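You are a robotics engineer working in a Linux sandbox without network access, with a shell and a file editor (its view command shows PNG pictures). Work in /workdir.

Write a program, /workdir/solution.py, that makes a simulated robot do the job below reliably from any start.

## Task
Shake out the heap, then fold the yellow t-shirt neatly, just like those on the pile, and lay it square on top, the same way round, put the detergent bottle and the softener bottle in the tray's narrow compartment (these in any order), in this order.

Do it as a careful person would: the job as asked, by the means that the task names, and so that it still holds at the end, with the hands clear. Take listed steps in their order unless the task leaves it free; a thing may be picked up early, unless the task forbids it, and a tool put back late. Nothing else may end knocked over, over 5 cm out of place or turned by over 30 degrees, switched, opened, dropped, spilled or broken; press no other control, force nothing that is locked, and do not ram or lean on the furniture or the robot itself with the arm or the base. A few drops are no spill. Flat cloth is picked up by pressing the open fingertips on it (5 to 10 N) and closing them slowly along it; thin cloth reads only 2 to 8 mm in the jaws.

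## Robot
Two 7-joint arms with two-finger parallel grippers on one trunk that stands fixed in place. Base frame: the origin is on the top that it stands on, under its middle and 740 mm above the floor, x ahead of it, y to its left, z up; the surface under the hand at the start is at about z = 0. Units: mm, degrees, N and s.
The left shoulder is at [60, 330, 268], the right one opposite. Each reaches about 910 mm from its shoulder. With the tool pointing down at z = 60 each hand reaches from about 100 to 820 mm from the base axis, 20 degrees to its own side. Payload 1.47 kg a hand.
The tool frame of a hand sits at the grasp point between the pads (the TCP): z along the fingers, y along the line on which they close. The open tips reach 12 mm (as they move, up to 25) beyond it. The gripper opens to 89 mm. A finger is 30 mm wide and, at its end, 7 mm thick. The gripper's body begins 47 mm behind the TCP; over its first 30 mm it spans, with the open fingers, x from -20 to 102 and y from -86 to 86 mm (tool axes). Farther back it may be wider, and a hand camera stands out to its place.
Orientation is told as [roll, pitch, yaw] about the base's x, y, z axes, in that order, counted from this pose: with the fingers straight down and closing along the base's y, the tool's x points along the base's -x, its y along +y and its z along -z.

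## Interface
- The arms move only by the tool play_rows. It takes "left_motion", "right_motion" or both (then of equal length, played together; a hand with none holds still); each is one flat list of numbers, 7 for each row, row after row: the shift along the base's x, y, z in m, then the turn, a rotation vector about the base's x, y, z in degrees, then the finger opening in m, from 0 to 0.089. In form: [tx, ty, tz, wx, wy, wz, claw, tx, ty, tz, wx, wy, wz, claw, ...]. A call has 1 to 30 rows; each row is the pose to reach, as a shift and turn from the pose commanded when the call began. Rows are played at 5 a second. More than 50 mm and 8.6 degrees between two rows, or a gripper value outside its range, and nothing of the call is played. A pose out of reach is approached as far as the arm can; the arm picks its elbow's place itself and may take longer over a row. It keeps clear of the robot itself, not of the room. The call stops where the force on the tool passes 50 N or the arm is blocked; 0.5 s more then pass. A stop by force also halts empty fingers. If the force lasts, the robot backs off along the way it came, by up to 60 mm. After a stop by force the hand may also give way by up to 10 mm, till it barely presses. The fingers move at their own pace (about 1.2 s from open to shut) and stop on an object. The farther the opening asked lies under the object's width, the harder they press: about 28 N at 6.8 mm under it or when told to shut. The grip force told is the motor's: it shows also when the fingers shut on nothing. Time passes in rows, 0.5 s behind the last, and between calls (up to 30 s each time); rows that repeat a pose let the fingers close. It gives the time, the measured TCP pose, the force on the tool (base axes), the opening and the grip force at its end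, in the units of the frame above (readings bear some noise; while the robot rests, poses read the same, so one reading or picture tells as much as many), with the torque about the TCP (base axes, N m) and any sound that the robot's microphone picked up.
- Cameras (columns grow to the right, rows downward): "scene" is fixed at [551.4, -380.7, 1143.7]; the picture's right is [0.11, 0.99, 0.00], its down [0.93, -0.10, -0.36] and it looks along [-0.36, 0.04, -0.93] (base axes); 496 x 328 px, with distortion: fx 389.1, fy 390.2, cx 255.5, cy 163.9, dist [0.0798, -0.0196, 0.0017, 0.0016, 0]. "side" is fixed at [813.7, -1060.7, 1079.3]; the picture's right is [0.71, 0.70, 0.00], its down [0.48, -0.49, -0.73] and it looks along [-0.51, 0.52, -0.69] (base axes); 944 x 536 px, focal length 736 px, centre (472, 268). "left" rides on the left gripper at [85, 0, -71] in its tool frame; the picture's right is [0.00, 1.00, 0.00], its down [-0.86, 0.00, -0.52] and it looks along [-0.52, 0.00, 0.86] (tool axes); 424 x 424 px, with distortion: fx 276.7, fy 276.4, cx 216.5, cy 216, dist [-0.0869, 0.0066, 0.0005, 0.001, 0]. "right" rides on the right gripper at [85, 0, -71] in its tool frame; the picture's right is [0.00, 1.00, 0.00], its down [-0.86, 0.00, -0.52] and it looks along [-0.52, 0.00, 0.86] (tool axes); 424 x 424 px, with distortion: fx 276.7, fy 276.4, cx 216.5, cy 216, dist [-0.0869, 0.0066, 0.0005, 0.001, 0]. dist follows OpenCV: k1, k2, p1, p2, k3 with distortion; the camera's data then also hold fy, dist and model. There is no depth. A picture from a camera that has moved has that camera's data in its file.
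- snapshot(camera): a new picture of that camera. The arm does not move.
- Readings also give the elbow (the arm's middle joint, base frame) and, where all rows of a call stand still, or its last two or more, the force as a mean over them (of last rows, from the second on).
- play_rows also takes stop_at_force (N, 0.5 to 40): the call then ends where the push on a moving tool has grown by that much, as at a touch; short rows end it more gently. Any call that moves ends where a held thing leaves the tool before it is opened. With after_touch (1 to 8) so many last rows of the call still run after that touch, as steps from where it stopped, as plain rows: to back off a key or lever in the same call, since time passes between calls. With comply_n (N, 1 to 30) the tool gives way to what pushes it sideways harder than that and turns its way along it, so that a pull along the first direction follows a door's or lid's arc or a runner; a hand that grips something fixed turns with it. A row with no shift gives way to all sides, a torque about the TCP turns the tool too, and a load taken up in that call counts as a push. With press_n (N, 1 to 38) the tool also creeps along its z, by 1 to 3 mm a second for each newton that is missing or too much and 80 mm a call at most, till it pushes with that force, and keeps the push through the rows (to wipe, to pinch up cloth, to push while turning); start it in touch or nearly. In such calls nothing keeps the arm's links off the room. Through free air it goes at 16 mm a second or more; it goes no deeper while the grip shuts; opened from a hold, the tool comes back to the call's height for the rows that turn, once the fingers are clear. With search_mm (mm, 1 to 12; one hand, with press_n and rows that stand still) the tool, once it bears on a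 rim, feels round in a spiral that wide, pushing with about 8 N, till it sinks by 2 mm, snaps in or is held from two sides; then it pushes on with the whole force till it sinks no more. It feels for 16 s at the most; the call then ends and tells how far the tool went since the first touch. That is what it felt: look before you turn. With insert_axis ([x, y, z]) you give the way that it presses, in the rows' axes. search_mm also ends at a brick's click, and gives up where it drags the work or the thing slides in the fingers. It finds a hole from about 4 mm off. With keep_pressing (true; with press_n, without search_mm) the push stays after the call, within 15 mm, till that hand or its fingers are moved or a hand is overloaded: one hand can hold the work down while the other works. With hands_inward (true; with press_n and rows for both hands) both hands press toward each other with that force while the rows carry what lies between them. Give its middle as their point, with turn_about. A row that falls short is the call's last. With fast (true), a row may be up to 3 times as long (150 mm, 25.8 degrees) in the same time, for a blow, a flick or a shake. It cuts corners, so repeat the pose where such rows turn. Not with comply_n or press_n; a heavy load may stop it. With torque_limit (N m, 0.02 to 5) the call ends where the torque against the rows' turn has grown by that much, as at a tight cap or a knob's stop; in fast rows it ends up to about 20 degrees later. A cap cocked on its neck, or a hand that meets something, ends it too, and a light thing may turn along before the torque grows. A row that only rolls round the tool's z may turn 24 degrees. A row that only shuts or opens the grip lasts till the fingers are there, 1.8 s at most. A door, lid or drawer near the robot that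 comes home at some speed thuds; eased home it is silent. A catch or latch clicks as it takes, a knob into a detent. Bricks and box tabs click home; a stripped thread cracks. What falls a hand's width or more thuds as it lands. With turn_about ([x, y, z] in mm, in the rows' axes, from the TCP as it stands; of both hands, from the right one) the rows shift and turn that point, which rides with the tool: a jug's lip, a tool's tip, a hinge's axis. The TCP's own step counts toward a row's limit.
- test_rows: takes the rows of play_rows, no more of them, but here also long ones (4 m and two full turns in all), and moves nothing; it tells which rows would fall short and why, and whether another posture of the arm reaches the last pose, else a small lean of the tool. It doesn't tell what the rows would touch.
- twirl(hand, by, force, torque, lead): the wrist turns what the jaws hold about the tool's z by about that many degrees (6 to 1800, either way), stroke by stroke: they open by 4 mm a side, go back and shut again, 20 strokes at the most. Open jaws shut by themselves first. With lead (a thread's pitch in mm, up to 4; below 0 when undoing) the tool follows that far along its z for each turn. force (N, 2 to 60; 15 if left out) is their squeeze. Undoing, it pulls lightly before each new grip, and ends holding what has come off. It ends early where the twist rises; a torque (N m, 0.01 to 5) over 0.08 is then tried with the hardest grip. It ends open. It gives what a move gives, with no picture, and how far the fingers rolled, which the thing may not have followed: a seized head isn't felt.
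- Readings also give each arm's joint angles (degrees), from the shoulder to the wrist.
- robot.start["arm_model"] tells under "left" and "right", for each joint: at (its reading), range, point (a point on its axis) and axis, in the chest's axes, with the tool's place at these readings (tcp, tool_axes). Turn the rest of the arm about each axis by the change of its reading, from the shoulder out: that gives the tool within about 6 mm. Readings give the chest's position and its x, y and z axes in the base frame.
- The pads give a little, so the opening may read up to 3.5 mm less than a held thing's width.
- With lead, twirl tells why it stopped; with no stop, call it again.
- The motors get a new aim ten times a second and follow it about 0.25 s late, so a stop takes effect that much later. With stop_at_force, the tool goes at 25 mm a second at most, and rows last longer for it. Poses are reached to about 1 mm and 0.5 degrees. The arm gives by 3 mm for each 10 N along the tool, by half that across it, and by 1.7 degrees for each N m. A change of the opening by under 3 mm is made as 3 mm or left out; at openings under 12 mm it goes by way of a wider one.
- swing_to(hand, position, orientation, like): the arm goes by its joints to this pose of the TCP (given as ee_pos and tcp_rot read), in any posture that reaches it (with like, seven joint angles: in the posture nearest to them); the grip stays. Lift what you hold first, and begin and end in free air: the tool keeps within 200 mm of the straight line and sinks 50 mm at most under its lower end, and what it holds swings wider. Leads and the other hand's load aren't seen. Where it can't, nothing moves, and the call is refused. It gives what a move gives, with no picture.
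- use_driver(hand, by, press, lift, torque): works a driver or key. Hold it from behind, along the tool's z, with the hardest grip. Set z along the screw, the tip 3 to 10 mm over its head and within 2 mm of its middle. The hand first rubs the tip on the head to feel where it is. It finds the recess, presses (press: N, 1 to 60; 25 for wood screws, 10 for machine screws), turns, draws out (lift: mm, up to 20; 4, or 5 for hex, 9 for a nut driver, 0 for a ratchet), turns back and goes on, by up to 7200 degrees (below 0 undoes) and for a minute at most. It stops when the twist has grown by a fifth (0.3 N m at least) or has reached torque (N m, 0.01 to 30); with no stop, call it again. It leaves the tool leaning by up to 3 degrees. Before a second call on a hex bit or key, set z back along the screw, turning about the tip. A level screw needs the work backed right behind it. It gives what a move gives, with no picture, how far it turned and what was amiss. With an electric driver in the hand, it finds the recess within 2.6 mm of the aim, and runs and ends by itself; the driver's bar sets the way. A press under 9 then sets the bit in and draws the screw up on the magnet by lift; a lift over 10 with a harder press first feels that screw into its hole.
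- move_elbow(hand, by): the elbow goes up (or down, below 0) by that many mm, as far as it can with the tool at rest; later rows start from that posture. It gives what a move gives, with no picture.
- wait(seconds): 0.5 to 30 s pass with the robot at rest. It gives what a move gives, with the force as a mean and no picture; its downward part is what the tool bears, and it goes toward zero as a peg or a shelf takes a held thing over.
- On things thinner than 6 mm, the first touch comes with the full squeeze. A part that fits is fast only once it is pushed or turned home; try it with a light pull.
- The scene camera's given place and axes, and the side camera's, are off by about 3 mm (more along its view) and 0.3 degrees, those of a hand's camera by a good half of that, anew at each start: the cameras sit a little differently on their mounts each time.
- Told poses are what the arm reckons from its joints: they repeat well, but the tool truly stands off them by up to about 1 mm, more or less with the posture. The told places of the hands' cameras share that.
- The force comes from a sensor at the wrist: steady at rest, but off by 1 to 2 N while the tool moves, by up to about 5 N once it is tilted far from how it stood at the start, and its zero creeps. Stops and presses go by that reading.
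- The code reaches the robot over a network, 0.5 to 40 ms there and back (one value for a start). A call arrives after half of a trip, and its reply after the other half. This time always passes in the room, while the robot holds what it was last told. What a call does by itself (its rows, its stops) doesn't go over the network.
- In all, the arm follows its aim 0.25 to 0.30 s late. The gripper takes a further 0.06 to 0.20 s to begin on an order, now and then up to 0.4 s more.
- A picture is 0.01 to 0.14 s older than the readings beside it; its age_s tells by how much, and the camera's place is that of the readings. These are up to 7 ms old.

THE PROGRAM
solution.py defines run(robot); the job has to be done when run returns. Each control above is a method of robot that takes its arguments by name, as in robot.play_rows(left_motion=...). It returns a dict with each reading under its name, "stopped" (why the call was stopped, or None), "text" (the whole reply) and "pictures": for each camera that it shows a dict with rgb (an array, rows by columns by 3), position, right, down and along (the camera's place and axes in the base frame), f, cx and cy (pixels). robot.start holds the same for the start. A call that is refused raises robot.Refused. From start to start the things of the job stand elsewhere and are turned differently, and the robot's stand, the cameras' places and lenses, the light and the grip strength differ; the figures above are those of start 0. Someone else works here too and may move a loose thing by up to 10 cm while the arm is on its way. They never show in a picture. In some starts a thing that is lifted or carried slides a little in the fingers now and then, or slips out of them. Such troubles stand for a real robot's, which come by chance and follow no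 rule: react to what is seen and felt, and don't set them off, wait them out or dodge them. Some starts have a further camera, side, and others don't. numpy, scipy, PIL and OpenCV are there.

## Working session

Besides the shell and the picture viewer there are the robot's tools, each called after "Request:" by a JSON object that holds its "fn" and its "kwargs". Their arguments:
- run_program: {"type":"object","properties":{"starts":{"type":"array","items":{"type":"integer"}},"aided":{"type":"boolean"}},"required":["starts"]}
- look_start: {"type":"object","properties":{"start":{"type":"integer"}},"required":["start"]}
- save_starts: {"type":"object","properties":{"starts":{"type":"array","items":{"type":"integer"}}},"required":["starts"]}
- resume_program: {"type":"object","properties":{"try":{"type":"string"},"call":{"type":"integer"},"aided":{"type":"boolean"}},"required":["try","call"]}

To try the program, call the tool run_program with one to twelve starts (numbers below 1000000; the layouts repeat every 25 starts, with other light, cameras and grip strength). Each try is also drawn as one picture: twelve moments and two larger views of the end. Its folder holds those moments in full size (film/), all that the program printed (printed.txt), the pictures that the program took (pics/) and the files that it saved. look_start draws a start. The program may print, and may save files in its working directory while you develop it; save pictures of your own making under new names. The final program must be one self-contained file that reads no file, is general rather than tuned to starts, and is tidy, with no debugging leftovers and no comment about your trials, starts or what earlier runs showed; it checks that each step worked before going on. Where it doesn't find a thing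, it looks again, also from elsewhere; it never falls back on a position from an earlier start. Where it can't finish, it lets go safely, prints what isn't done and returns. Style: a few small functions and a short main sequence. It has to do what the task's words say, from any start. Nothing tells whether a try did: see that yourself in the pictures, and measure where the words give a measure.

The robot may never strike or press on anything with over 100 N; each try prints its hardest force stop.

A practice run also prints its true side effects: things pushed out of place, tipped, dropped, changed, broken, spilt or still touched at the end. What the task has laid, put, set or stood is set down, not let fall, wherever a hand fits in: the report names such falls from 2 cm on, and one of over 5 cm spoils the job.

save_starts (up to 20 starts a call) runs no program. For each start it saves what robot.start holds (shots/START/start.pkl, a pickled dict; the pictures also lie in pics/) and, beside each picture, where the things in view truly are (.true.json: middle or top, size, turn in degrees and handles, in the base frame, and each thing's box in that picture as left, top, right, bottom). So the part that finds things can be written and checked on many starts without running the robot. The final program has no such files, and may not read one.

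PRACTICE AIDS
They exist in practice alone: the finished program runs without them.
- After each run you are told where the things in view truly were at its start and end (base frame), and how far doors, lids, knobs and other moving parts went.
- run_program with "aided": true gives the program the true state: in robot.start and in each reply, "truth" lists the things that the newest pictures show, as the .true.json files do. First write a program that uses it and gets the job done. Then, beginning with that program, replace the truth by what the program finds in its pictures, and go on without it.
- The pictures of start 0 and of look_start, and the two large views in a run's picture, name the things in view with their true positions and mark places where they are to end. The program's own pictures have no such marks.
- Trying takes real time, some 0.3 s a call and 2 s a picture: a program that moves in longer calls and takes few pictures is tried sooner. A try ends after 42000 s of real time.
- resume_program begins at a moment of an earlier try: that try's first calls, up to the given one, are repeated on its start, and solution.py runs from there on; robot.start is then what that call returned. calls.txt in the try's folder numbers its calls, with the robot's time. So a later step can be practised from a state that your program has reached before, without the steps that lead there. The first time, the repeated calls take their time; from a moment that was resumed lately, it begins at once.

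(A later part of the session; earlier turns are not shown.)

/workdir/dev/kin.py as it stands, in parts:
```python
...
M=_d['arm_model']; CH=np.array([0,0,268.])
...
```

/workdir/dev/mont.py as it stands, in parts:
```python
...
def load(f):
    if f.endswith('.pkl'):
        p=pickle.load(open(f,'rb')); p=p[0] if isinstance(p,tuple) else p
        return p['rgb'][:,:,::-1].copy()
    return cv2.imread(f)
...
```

```bash
cd /workdir/dev; cat dbg.py build.py rel1.py endv.py; python3 endv.py 020 end2 123,124,125,126,127,128,129,130,133,134,135 4 380 2>&1 | tail -5; grep -h CHECK ../runs/020_*/log.txt
```

```text
import pickle, time
np.set_printoptions(precision=1, suppress=True, linewidth=200)
LOG = open('log.txt', 'w'); T0 = time.time(); NCALL = [0]; NAMES = {}; SEEN = {}
def log(*a): print(*[round(float(x), 2) if isinstance(x, (float, np.floating)) else x for x in a], file=LOG, flush=True)
def dbg_reply(arms, rep):
    NCALL[0] += 1
    if rep.get('stopped'): log('STOP', NCALL[0], rep['stopped']); show(arms, 'stop')
    for l in rep['text'].split('\n'):
        if not l.startswith(('left', 'right', 'time', 'chest', 'stops so far', 'hardest press', 'stopped')): log('TEXT', l)
def show(arms, tag=''):
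    log('TIME', tag, arms.state['time'], round(time.time() - T0), 'call', NCALL[0])
    for h in HANDS:
        p = arms.pose(h)
        log('  ', h[0], p[0].round(), round(p[1]), p[2][:2].round(), 'F', arms.read(h, 'ft_force'), 'w', arms.read(h, 'grip_width'), 'q', arms.read(h, 'joint angles').round().astype(int))
def dbg_picture(arms, rep, camera, name):
    NCALL[0] += 1
    for t in rep.get('truth') or []:
        if t['name'] == 'yellow t-shirt':
            log('TRUTH', name, np.array(t['own_corners'] + [t['neck']]).astype(int).tolist(), {k: v for k, v in t.items() if k not in ('name', 'corners', 'own_corners', 'neck', 'box', 'centre')})
        elif 'bottle' in t['name'] or t['name'] == 'brown offer tray':
            c = np.array(t['centre']); old = SEEN.get(t['name'], c); SEEN[t['name']] = c
            if norm(c - old) > 3: log('MOVED', t['name'], old, c, t.get('tilt'))
    if name:
        NAMES[name] = NAMES.get(name, 0) + 1
        name += '' if NAMES[name] == 1 else str(NAMES[name]); log('PIC', name, 'call', NCALL[0])
        pickle.dump((rep['pictures'][camera], rep.get('truth')), open(name + '.pkl', 'wb'))
def side_view(arms, name):
    if 'side' in arms.robot.start['pictures']: arms.picture('side', name)
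_run = run
def run(robot):
    try: _run(robot)
    except Exception:
        import traceback; log(traceback.format_exc()); print(traceback.format_exc()[-600:])
import sys,re
s=open('/workdir/dev/main.py').read()
if sys.argv[1]=='dev':
    s=s+'\n\n'+open('/workdir/dev/dbg.py').read()+''.join('\n'+open('/workdir/dev/'+f).read() for f in sys.argv[2:])
else:
    s=''.join(l.replace('#REL ','') for l in s.splitlines(True) if '# DBG' not in l)
    s=re.sub(r"picture\(('left'|'right'|hand|camera), ('\w+'|name)\)",r"picture(\1)",s)
    s=s.replace(", name=None)",")").replace("survey(arms, name='","survey(arms, ~'")
    s=re.sub(r"survey\(arms, ~'\w+'\)","survey(arms)",s); s=re.sub(r"survey\(arms, (\w+), '\w+'\)",r"survey(arms, \1)",s)
open('/workdir/solution.py','w').write(s)
def exp(arms):
    arms.grip.update(left=0, right=0)
    def snap(tag):
        show(arms, tag); arms.picture('side', 'side')
    arms.move(SLOW, {hand: [(None, None, None, 30)] for hand in HANDS})
    arms.move(BRISK, {hand: [(arms.tip(hand) + vec(-10, 0, 45), None, None, None)] for hand in HANDS}); snap('up45')
    poses = {hand: arms.pose(hand) for hand in HANDS}
    arms.play({hand: [(tip + vec(-30, 0, rise), *rest) for rise in (80, 80, 0, 0, 80, 80)] for hand, (tip, *rest) in poses.items()}, fast=True); snap('flick')
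    arms.move(SLOW, {hand: [(None, None, None, OPEN)] for hand in HANDS}); snap('wide')
    arms.move(BRISK, {hand: [(arms.tip(hand) + vec(-120, 0, 100), None, None, None)] for hand in HANDS}); snap('in')
    shake(arms, HANDS, 90, 2); snap('shake')
STEPS = exp,
import sys
from cam import *
from mont import mont
def pile(run,s):
    import re
    t=things(int(s)%25)['folded yellow t-shirt']; return np.array(t['centre'][:2],float), t['yaw']%180-90
def endv(run,s,name='end',z=60,half=170,res=0.9):
    f=f'/workdir/runs/{run}_start{s}/{name}.pkl'
    n=int(2*half/res)
    try: p,tr=L(f)
    except Exception: return np.zeros((n,n,3),np.uint8)
    c,a=pile(run,s); g=np.array([np.cos(np.radians(a)),np.sin(np.radians(a))]); e=np.array([-g[1],g[0]])
    U,V=np.meshgrid(np.arange(n)*res-half,np.arange(n)*res-half,indexing='ij')
    P=np.dstack([c+U[...,None]*g+V[...,None]*e,np.full_like(U,z)])
    uv=np.nan_to_num(project(p,P),nan=-99).astype(np.float32)
    im=cv2.remap(p['rgb'],uv[...,0],uv[...,1],cv2.INTER_CUBIC)[:,:,::-1]
    im=np.clip(255*(im/np.percentile(im,99.5))**0.9,0,255).astype(np.uint8).copy()
    px=lambda u,v:(int((v+half)/res),int((u+half)/res))
    cv2.rectangle(im,px(-114.5,-94.5),px(114.5,94.5),(255,0,0),1); cv2.rectangle(im,px(-139.5,-119.5),px(139.5,119.5),(0,0,255),1)
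    for t in (tr or []):
        if t['name']=='yellow t-shirt':
            for i,q in enumerate(t['own_corners']+[t['neck']]):
                d=np.array(q[:2])-c; u=px(d@g,d@e); cv2.circle(im,u,2,(255,0,0),-1); cv2.putText(im,str(i+1),u,0,0.45,(0,0,255),1)
    cv2.putText(im,f'{s} {name}',(3,14),0,0.5,(255,255,255),1)
    return im
if __name__=='__main__':
    run,names,starts,cols,size=sys.argv[1:6]
    mont([endv(run,s,n,res=340/int(size)) for s in starts.split(',') for n in names.split(',')],int(cols),int(size))
CHECK [-12.7  -1.2  -2.   -1.6] print [-10.5  -7.4]
CHECK [-11.   -2.8  -1.2   5.4] print [-7.3 -7.6]
CHECK [-8.3  1.6  3.4 -4.8] print [ -8.7 -14.2]
CHECK [-8.2 -3.2  1.6  2. ] print [ -9.1 -15.1]
CHECK [-1.6  3.5  2.1 -3.6] print [-13.   -4.3]
CHECK [ 0.3  0.9  3.3 -0.2] print [-11.6  -2.9]
CHECK [-12.9   2.8  -1.1  -3.1] print [-12.8  -1.9]
CHECK [-6.6 -0.3  1.8  3.3] print [-9.7 -4.1]
CHECK [-12.   4.   0.   6.] print [-17.9   4.4]
CHECK [-8.  4.  0. 12.] print [-15.2   5.2]
CHECK [-1.5  2.6  3.9  7.3] print [ 6.1 -1.7]
CHECK [ 2.9  1.1  3.8 10.7] print [8.  0.4]
CHECK [-8.7 -1.5  0.7 -4.9] print [-13.9 -11.5]
CHECK [-8.7 -3.8  0.9 -2.8] print [-12.4 -11.3]
CHECK [2.9 2.  6.  4. ] print [9.2 1.2]
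CHECK [4.9 0.  6.  4. ] print [12.1 -1.1]
CHECK [-10.7   2.9  -3.    0.9] print [-8.  -3.9]
CHECK [-10.6  -0.5  -4.2   4.9] print [-7.9 -5.5]
CHECK [-4.7  2.4  1.6 -0.2] print [-10.1  -5.4]
CHECK [-2.1  0.3  3.4  3.5] print [-7.2 -6.1]
CHECK [-10.9  -1.    4.3  -4.2] print [-9.2 -8.9]
CHECK [-1.2 -3.8  7.1  2.8] print [-5.9 -8.7]
```

View /workdir/dev/v.png

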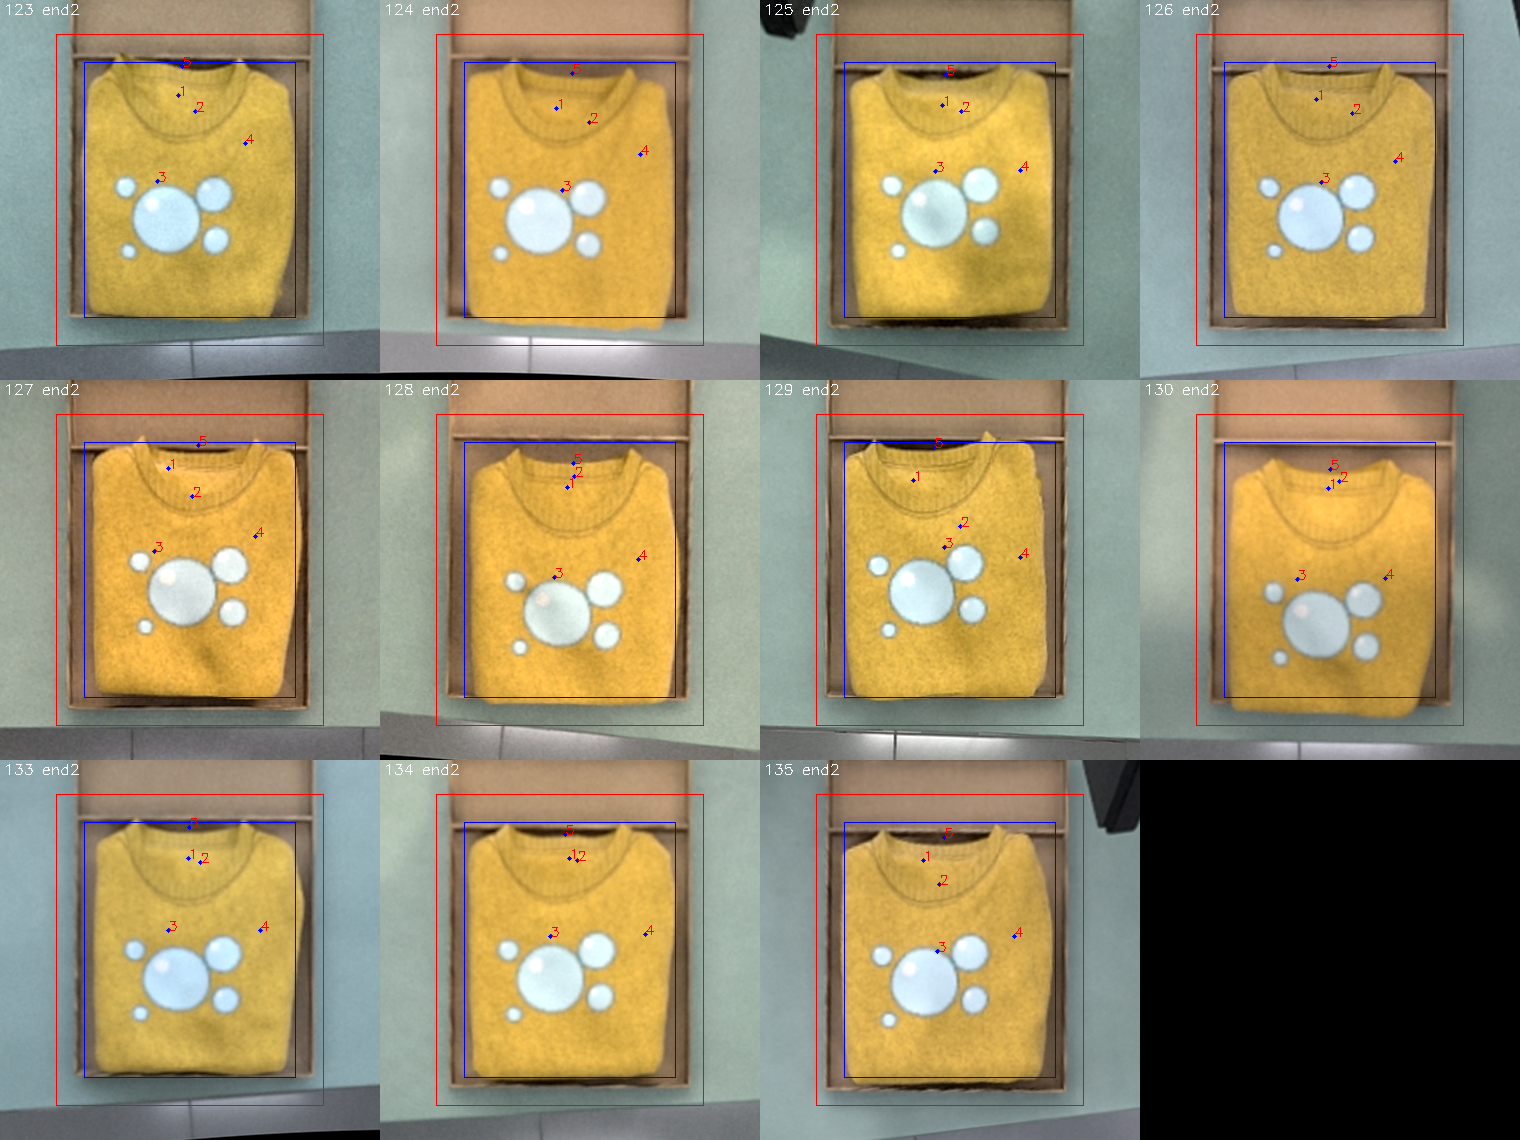

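```bash
cd /workdir/runs/020_start134; grep -n -E "standing|FAILED|MOVED|PIC|TIME|STOP" log.txt | sed -n '20,110p'; ls; cat /workdir/dev/mont.py; cat /workdir/dev/kin.py
```

```text
57:PIC over_side call 58
60:PIC end call 65
62:PIC end_side call 66
64:PIC tray2 call 67
67:STOP 69 stopped in row 4 (left hand): the force on the tool changed by as much as was asked; the commanded pose now lies on the row's line, as far along as the tool got
68:TIME stop 140.3 2887 call 69
71:STOP 72 stopped in row 4 (left hand): the force on the tool changed by as much as was asked; the commanded pose now lies on the row's line, as far along as the tool got
72:TIME stop 144.1 2967 call 72
75:STOP 75 stopped in row 4 (left hand): the force on the tool changed by as much as was asked; the commanded pose now lies on the row's line, as far along as the tool got
76:TIME stop 148.0 3058 call 75
79:STOP 78 stopped in row 4 (left hand): the force on the tool changed by as much as was asked; the commanded pose now lies on the row's line, as far along as the tool got
80:TIME stop 152.5 3191 call 78
83:STOP 81 stopped in row 4 (left hand): the force on the tool changed by as much as was asked; the commanded pose now lies on the row's line, as far along as the tool got
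84:TIME stop 158.0 3312 call 81
87:STOP 84 stopped in row 4 (left hand): the force on the tool changed by as much as was asked; the commanded pose now lies on the row's line, as far along as the tool got
88:TIME stop 162.1 3384 call 84
91:STOP 87 stopped in row 4 (left hand): the force on the tool changed by as much as was asked; the commanded pose now lies on the row's line, as far along as the tool got
92:TIME stop 166.0 3445 call 87
95:STOP 90 stopped in row 4 (left hand): the force on the tool changed by as much as was asked; the commanded pose now lies on the row's line, as far along as the tool got
96:TIME stop 170.0 3506 call 90
99:STOP 93 stopped in row 4 (left hand): the force on the tool changed by as much as was asked; the commanded pose now lies on the row's line, as far along as the tool got
100:TIME stop 174.0 3566 call 93
105:PIC end2 call 97
107:PIC end_side2 call 98
109:PIC tray3 call 99
113:PIC bottles call 101
114:standing softener bottle 1.0 [ 291.6 -656.8    0. ]
115:standing detergent bottle 0.86 [ 396. -652.    0.]
117:PIC near call 103
118:standing detergent bottle 0.84 [ 395.3 -652.7    0. ]
119:TIME gripped 188.8 3617 call 105
122:STOP 107 stopped in row 23 (right hand): the held thing left the tool; the commanded pose is now the measured one
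123:TIME stop 194.5 3628 call 107
126:FAILED stopped in row 23 (right hand): the held thing left the tool; the commanded pose is now the measured one
127:TIME failed 194.5 3628 call 107
131:MOVED detergent bottle [ 394. -654.   64.] [ 436. -342.   64.] 0
132:PIC bottles2 call 111
133:standing softener bottle 1.0 [ 290.5 -657.2    0. ]
134:standing detergent bottle 0.87 [ 438. -341.    0.]
136:PIC near2 call 113
137:standing detergent bottle 0.85 [ 437. -344.    0.]
138:TIME gripped 209.9 3653 call 115
141:STOP 117 stopped in row 20 (right hand): the held thing left the tool; the commanded pose is now the measured one
142:TIME stop 215.2 3668 call 117
145:FAILED stopped in row 20 (right hand): the held thing left the tool; the commanded pose is now the measured one
146:TIME failed 215.2 3668 call 117
150:PIC bottles3 call 121
151:standing softener bottle 1.0 [ 290.6 -656.9    0. ]
152:standing detergent bottle 0.86 [ 437. -344.    0.]
154:PIC near3 call 123
155:standing detergent bottle 0.84 [ 437. -346.    0.]
156:TIME gripped 227.9 3693 call 125
160:MOVED detergent bottle [ 436. -345.   64.] [ 300. -100.   95.] 0
161:PIC tray4 call 128
163:STOP 131 stopped in row 5 (right hand): the force on the tool changed by as much as was asked; the commanded pose now lies on the row's line, as far along as the tool got
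164:TIME stop 241.6 3732 call 131
167:TIME down 241.6 3732 call 131
171:MOVED detergent bottle [ 300. -100.   95.] [209. 191.  68.] 0
172:PIC near4 call 134
173:standing detergent bottle 0.98 [208. 188.   0.]
175:PIC bottles4 call 136
176:standing softener bottle 1.0 [ 290.6 -656.9    0. ]
177:standing detergent bottle 0.0 [ 229. -201.    0.]
179:PIC bottles5 call 137
180:standing softener bottle 0.03 [122. 112.   0.]
181:standing detergent bottle 0.88 [206. 191.   0.]
183:PIC near5 call 139
184:standing softener bottle 1.0 [ 288. -662.    0.]
185:TIME gripped 258.1 3771 call 141
188:STOP 143 stopped in row 30 (right hand): the held thing left the tool; the commanded pose is now the measured one
189:TIME stop 265.3 3790 call 143
192:FAILED stopped in row 30 (right hand): the held thing left the tool; the commanded pose is now the measured one
193:TIME failed 265.3 3790 call 143
197:MOVED softener bottle [ 287. -659.   64.] [ 362. -498.   64.] 0
198:PIC bottles6 call 147
199:standing softener bottle 1.0 [ 365. -498.    0.]
200:standing detergent bottle 0.0 [ 229. -201.    0.]
202:PIC bottles7 call 148
203:standing softener bottle 0.01 [122. 112.   0.]
204:standing detergent bottle 0.89 [206. 191.   0.]
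206:PIC near6 call 150
207:standing softener bottle 1.0 [ 362.7 -500.7    0. ]
208:TIME gripped 280.6 3820 call 152
212:MOVED softener bottle [ 362. -498.   64.] [ 300. -102.   99.] 0
213:PIC tray5 call 156
215:STOP 158 stopped in row 5 (right hand): the held thing left the tool; the commanded pose is now the measured one
216:TIME stop 292.9 3850 call 158
219:FAILED stopped in row 5 (right hand): the held thing left the tool; the commanded pose is now the measured one
220:TIME failed 292.9 3850 call 158
224:MOVED softener bottle [ 300. -102.   99.] [215. -28.  24.] 90
225:PIC bottles8 call 162
A.pkl
B.pkl
C.pkl
bottles.pkl
bottles10.pkl
bottles11.pkl
bottles12.pkl
bottles13.pkl
bottles14.pkl
bottles15.pkl
bottles16.pkl
bottles17.pkl
bottles18.pkl
bottles19.pkl
bottles2.pkl
bottles20.pkl
bottles21.pkl
bottles22.pkl
bottles23.pkl
bottles24.pkl
bottles25.pkl
bottles26.pkl
bottles27.pkl
bottles28.pkl
bottles29.pkl
bottles3.pkl
bottles30.pkl
bottles31.pkl
bottles32.pkl
bottles33.pkl
bottles34.pkl
bottles35.pkl
bottles36.pkl
bottles37.pkl
bottles38.pkl
bottles39.pkl
bottles4.pkl
bottles40.pkl
bottles41.pkl
bottles42.pkl
bottles43.pkl
bottles44.pkl
bottles45.pkl
bottles46.pkl
bottles47.pkl
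bottles48.pkl
bottles49.pkl
bottles5.pkl
bottles50.pkl
bottles51.pkl
bottles52.pkl
bottles53.pkl
bottles54.pkl
bottles55.pkl
bottles56.pkl
bottles57.pkl
bottles58.pkl
bottles59.pkl
bottles6.pkl
bottles60.pkl
bottles61.pkl
bottles62.pkl
bottles63.pkl
bottles64.pkl
bottles7.pkl
bottles8.pkl
bottles9.pkl
calls.txt
drag.pkl
end.pkl
end2.pkl
end_side.pkl
end_side2.pkl
film
film.png
final.pkl
find.pkl
find2.pkl
hang_side.pkl
heap.pkl
hem_side.pkl
log.txt
near.pkl
near10.pkl
near11.pkl
near12.pkl
near13.pkl
near14.pkl
near15.pkl
near16.pkl
near17.pkl
near18.pkl
near19.pkl
near2.pkl
near20.pkl
near21.pkl
near22.pkl
near23.pkl
near24.pkl
near25.pkl
near26.pkl
near27.pkl
near28.pkl
near29.pkl
near3.pkl
near30.pkl
near31.pkl
near32.pkl
near33.pkl
near34.pkl
near35.pkl
near36.pkl
near37.pkl
near38.pkl
near39.pkl
near4.pkl
near40.pkl
near41.pkl
near42.pkl
near43.pkl
near44.pkl
near45.pkl
near46.pkl
near47.pkl
near48.pkl
near49.pkl
near5.pkl
near50.pkl
near51.pkl
near52.pkl
near53.pkl
near54.pkl
near55.pkl
near56.pkl
near57.pkl
near58.pkl
near59.pkl
near6.pkl
near60.pkl
near61.pkl
near62.pkl
near63.pkl
near64.pkl
near65.pkl
near66.pkl
near67.pkl
near68.pkl
near69.pkl
near7.pkl
near70.pkl
near71.pkl
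near72.pkl
near73.pkl
near74.pkl
near8.pkl
near9.pkl
over_side.pkl
pics
printed.txt
solution.py
tray.pkl
tray2.pkl
tray3.pkl
tray4.pkl
tray5.pkl
import sys,cv2,numpy as np,pickle
def load(f):
    if f.endswith('.pkl'):
        p=pickle.load(open(f,'rb')); p=p[0] if isinstance(p,tuple) else p
        return p['rgb'][:,:,::-1].copy()
    return cv2.imread(f)
def mont(files,cols,size,out='/workdir/dev/v.png',label=True):
    ims=[]
    for f in files:
        crop=None
        if isinstance(f,str):
            name=f
            if '@' in f: f,c=f.split('@'); crop=list(map(int,c.split(',')))
            try: im=load(f)
            except Exception: im=None
            if im is None: im=np.zeros((10,10,3),np.uint8)
        else: im=f; name=''
        if crop: im=im[crop[1]:crop[3],crop[0]:crop[2]]
        s=size/max(im.shape[:2]); im=cv2.resize(im,None,fx=s,fy=s,interpolation=cv2.INTER_CUBIC if s>1 else cv2.INTER_AREA)
        if label: cv2.putText(im,name.replace('runs/','').replace('pics/','').split('@')[0][-30:],(3,12),0,0.4,(255,255,255),1)
        ims.append(im)
    rows=[]
    for i in range(0,len(ims),cols):
        r=ims[i:i+cols]; H=max(a.shape[0] for a in r)
        r=np.hstack([np.pad(a,((0,H-a.shape[0]),(0,0),(0,0))) for a in r]); rows.append(r)
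    W=max(r.shape[1] for r in rows)
    cv2.imwrite(out,np.vstack([np.pad(r,((0,0),(0,W-r.shape[1]),(0,0))) for r in rows]))
if __name__=='__main__': mont(sys.argv[3:],int(sys.argv[1]),int(sys.argv[2]))
import pickle, numpy as np
from scipy.spatial.transform import Rotation as Rot
_d=pickle.load(open('/workdir/shots/0/start.pkl','rb'))
M=_d['arm_model']; CH=np.array([0,0,268.])
R0=np.diag([-1.,1,-1])
def rpy(r=0,p=0,y=0): return Rot.from_euler('xyz',[r,p,y],degrees=True).as_matrix()@R0
def rod(a,t):
    K=np.array([[0,-a[2],a[1]],[a[2],0,-a[0]],[-a[1],a[0],0]]); return np.eye(3)+np.sin(t)*K+(1-np.cos(t))*K@K
def fk(h,q):
    m=M[h]; R=np.eye(3); t=np.zeros(3); P=[];A=[]
    for i in range(7):
        a=np.array(m['axis'][i]); a/=np.linalg.norm(a); p=np.array(m['point'][i])
        P.append(R@p+t+CH); A.append(R@a)
        Ri=rod(a,np.radians(q[i]-m['at'][i])); t=t+R@(p-Ri@p); R=R@Ri
    return R@np.array(m['tcp'])+t+CH, R@np.array(m['tool_axes']).T, np.array(P), np.array(A)
def ik(h,p,R,q0,it=60):
    q=np.array(q0,float); lo,hi=np.array(M[h]['range']).T
    for _ in range(it):
        pp,RR,P,A=fk(h,q)
        e=np.r_[(p-pp)/300,Rot.from_matrix(R@RR.T).as_rotvec()]
        J=np.vstack([np.cross(A,pp-P).T/300,A.T])
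        Ji=J.T@np.linalg.inv(J@J.T+1e-4*np.eye(6))
        n=np.zeros(7); n[2]=-0.05*np.radians(q[2])
        dq=Ji@e+(np.eye(7)-Ji@J)@n
        dq*=min(1,0.2/np.abs(dq).max())
        q=np.clip(q+np.degrees(dq),lo,hi)
    pp,RR,P,A=fk(h,q)
    return q,np.linalg.norm(pp-p),np.degrees(Rot.from_matrix(R@RR.T).magnitude()),P
BASE={'left':np.array([60,330.]),'right':np.array([60,-330.])}
def solve(h,p,R):
    p=np.array(p,float); w=p-247*R[:,2]; az=np.degrees(np.arctan2(*(w[:2]-BASE[h])[::-1]))
    best=None
    for q7 in (0,120,-120):
        r=ik(h,p,R,[az*(-1 if h=='left' else 1),0,0,90,0,60,q7])
        if best is None or r[1]+r[2]<best[1]+best[2]-0.5: best=r
    return best
def show(h,p,R):
    q,e,a,P=solve(h,p,R); print(h,np.round(p),'q',q.round(),'err',round(e),round(a),'elbow',P[3].round(),'wrist',P[5].round())
if __name__=='__main__':
    np.set_printoptions(suppress=True,linewidth=200)
    show('right',[350,-300,680],rpy(0,60,180))
    show('right',[380,-200,700],rpy(0,70,200))
    show('right',[380,-200,720],rpy(0,90,200))
    show('right',[350,-250,650],rpy(0,30,200))
    show('right',[350,-250,620],rpy(0,0,200))
    show('left',[350,-100,100],rpy(0,90,120))
    show('left',[300,100,350],rpy(0,100,100))
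    show('left',[300,-450,20],rpy(0,35,107))
    show('left',[500,-400,20],rpy(0,45,120))
    show('right',[170,-330,20],rpy(0,-35,180))
    show('right',[200,-200,20],rpy(0,-10,225))
```

```bash
cd /workdir/runs/020_start134; sed -n 224,275p log.txt | cut -c1-200; sed -n 155,166p calls.txt | cut -c1-160; cd /workdir/dev; R=../runs/020_start134; python3 mont.py 3 500 $R/bottles8.pkl $R/bottles9.pkl $R/bottles10.pkl $R/near7.pkl $R/near8.pkl $R/near9.pkl; python3 -c "
import pickle
p,t=pickle.load(open('$R/near8.pkl','rb'))
for x in t: print(x)
from kin import M
print(M['right']['range'])"
```

```text
MOVED softener bottle [ 300. -102.   99.] [215. -28.  24.] 90
PIC bottles8 call 162
standing softener bottle 0.0 [ 200. -814.    0.]
standing detergent bottle 0.0 [ 229. -201.    0.]
TRUTH bottles [[300, 159, 47], [302, 166, 47], [369, 138, 54], [372, 223, 48], [279, 156, 53]] {'top_z': 77.0, 'lies_open': 0.27}
PIC bottles9 call 163
standing softener bottle 0.33 [240.  13.   0.]
standing detergent bottle 0.91 [206. 190.   0.]
TRUTH bottles [[300, 159, 47], [302, 166, 47], [369, 138, 54], [372, 223, 48], [279, 156, 53]] {'top_z': 77.0, 'lies_open': 0.27}
PIC bottles10 call 165
standing softener bottle 1.0 [269.6 -66.7   0. ]
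standing detergent bottle 0.05 [218. 176.   0.]
TRUTH near [[300, 159, 47], [302, 166, 47], [369, 138, 54], [372, 223, 48], [279, 156, 53]] {'top_z': 77.0, 'lies_open': 0.27}
PIC near7 call 168
standing softener bottle 0.48 [240. -20.   0.]
TRUTH near [[300, 159, 47], [302, 166, 47], [369, 138, 54], [372, 223, 48], [279, 156, 53]] {'top_z': 77.0, 'lies_open': 0.27}
PIC near8 call 170
standing softener bottle 0.52 [215.3   6.7   0. ]
TRUTH near [[300, 159, 47], [302, 166, 47], [369, 138, 54], [372, 223, 48], [279, 156, 53]] {'top_z': 77.0, 'lies_open': 0.27}
PIC near9 call 172
standing softener bottle 0.66 [209.3  14.7   0. ]
TRUTH near [[300, 159, 47], [302, 166, 47], [369, 138, 54], [372, 223, 48], [279, 156, 53]] {'top_z': 77.0, 'lies_open': 0.27}
PIC near10 call 174
standing softener bottle 0.39 [205.  18.   0.]
TIME gripped 314.9 3887 call 176
   l [370. 480. 330.] 25 [-0.  0.] F [ 0.4 -0.3 -0.2] w 88.7 q [  5 -28 -23 120 -11  86  11]
   r [206.  18.  67.] 90 [0. 0.] F [0.  0.  0.1] w 39.7 q [ 10  -8  58 147  10  38 -30]
FAILED the fingers missed it
TIME failed 314.9 3887 call 176
   l [370. 480. 330.] 25 [-0.  0.] F [ 0.4 -0.3 -0.2] w 88.7 q [  5 -28 -23 120 -11  86  11]
   r [206.  18.  67.] 90 [0. 0.] F [0.  0.  0.1] w 39.7 q [ 10  -8  58 147  10  38 -30]
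TRUTH bottles [[300, 159, 47], [302, 166, 47], [369, 138, 54], [372, 223, 48], [279, 156, 53]] {'top_z': 77.0, 'lies_open': 0.27}
PIC bottles11 call 180
standing softener bottle 0.0 [ 212. -303.    0.]
standing detergent bottle 0.0 [ 229. -201.    0.]
TRUTH bottles [[300, 159, 47], [302, 166, 47], [369, 138, 54], [372, 223, 48], [279, 156, 53]] {'top_z': 77.0, 'lies_open': 0.27}
PIC bottles12 call 181
standing softener bottle 0.39 [238.  12.   0.]
standing detergent bottle 0.9 [206. 190.   0.]
TRUTH bottles [[300, 159, 47], [302, 166, 47], [369, 138, 54], [372, 223, 48], [279, 156, 53]] {'top_z': 77.0, 'lies_open': 0.27}
PIC bottles13 call 183
standing softener bottle 1.0 [269.7 -66.6   0. ]
standing detergent bottle 0.21 [218. 178.   0.]
TRUTH near [[300, 159, 47], [302, 166, 47], [369, 138, 54], [372, 223, 48], [279, 156, 53]] {'top_z': 77.0, 'lies_open': 0.27}
PIC near11 call 186
standing softener bottle 0.49 [239. -19.   0.]
TRUTH near [[300, 159, 47], [302, 166, 47], [369, 138, 54], [372, 223, 48], [279, 156, 53]] {'top_z': 77.0, 'lies_open': 0.27}
PIC near12 call 188
standing softener bottle 0.52 [216.   7.   0.]
TRUTH near [[300, 159, 47], [302, 166, 47], [369, 138, 54], [372, 223, 48], [279, 156, 53]] {'top_z': 77.0, 'lies_open': 0.27}
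PIC near13 call 190
standing softener bottle 0.59 [210.  15.   0.]
155 289.2 s play_rows
156 289.2 s snapshot
157 291.6 s play_rows
158 292.9 s play_rows
159 294.9 s play_rows
160 296.0 s play_rows
161 298.8 s play_rows
162 298.8 s snapshot
163 299.1 s snapshot
164 301.5 s play_rows
165 301.5 s snapshot
166 303.9 s play_rows
{'name': 'yellow t-shirt', 'centre': [392.0, 156.0, 57.0], 'corners': [[498.0, 221.0, 63.0], [297.0, 247.0, 54.0], [284.0, 69.0, 49.0], [486.0, 64.0, 63.0]], 'top_z': 77.0, 'own_corners': [[300.0, 159.0, 47.0], [302.0, 166.0, 47.0], [369.0, 138.0, 54.0], [372.0, 223.0, 48.0]], 'lies_open': 0.27, 'neck': [279.0, 156.0, 53.0]}
{'name': 'detergent bottle', 'centre': [209.0, 191.0, 68.0], 'size': [48.0, 48.0, 127.0], 'yaw': 97.0, 'tilt': 0, 'foot_top_z': [4.0, 131.0]}
{'name': "tray's narrow compartment", 'top': [211.0, 164.0, 4.0], 'size': [230.0, 74.0], 'yaw': 87.0}
{'name': 'softener bottle', 'centre': [215.0, -28.0, 24.0], 'size': [48.0, 48.0, 127.0], 'yaw': 53.0, 'tilt': 90, 'foot_top_z': [-9.0, 57.0]}
{'name': 'folded yellow t-shirt', 'centre': [383.0, 155.0, 35.0], 'size': [189.0, 229.0, 21.0], 'yaw': 87.0, 'tilt': 0, 'foot_top_z': [25.0, 46.0]}
{'name': 'brown offer tray', 'centre': [339.0, 156.0, 8.0], 'size': [240.0, 340.0, 16.0], 'yaw': 87.0, 'tilt': 0, 'foot_top_z': [0.0, 16.0]}
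{'name': 'folded yellow t-shirt', 'centre': [376.0, 157.0, 14.0], 'size': [189.0, 229.0, 21.0], 'yaw': 86.0, 'tilt': 0, 'foot_top_z': [2.0, 26.0]}
{'name': 'red dishcloth', 'centre': [-17.0, 152.0, 20.0], 'corners': [[68.0, 95.0, 15.0], [46.0, 217.0, 20.0], [-105.0, 181.0, 43.0], [-130.0, 98.0, 14.0]], 'top_z': 60.0, 'own_corners': [[26.0, 86.0, 1.0], [46.0, 217.0, 20.0], [6.0, 203.0, 34.0], [-111.0, 130.0, 1.0]], 'lies_open': 0.28}
{'name': 'trial toilet cleaner bottle', 'centre': [155.0, 694.0, 75.0], 'size': [64.0, 36.0, 150.0], 'yaw': 110.0, 'tilt': 0, 'foot_top_z': [0.0, 150.0]}
[[-175.0, 175.0], [-116.0, 118.0], [-175.0, 175.0], [-3.0, 181.0], [-175.0, 175.0], [-95.0, 178.0], [-175.0, 175.0]]
```

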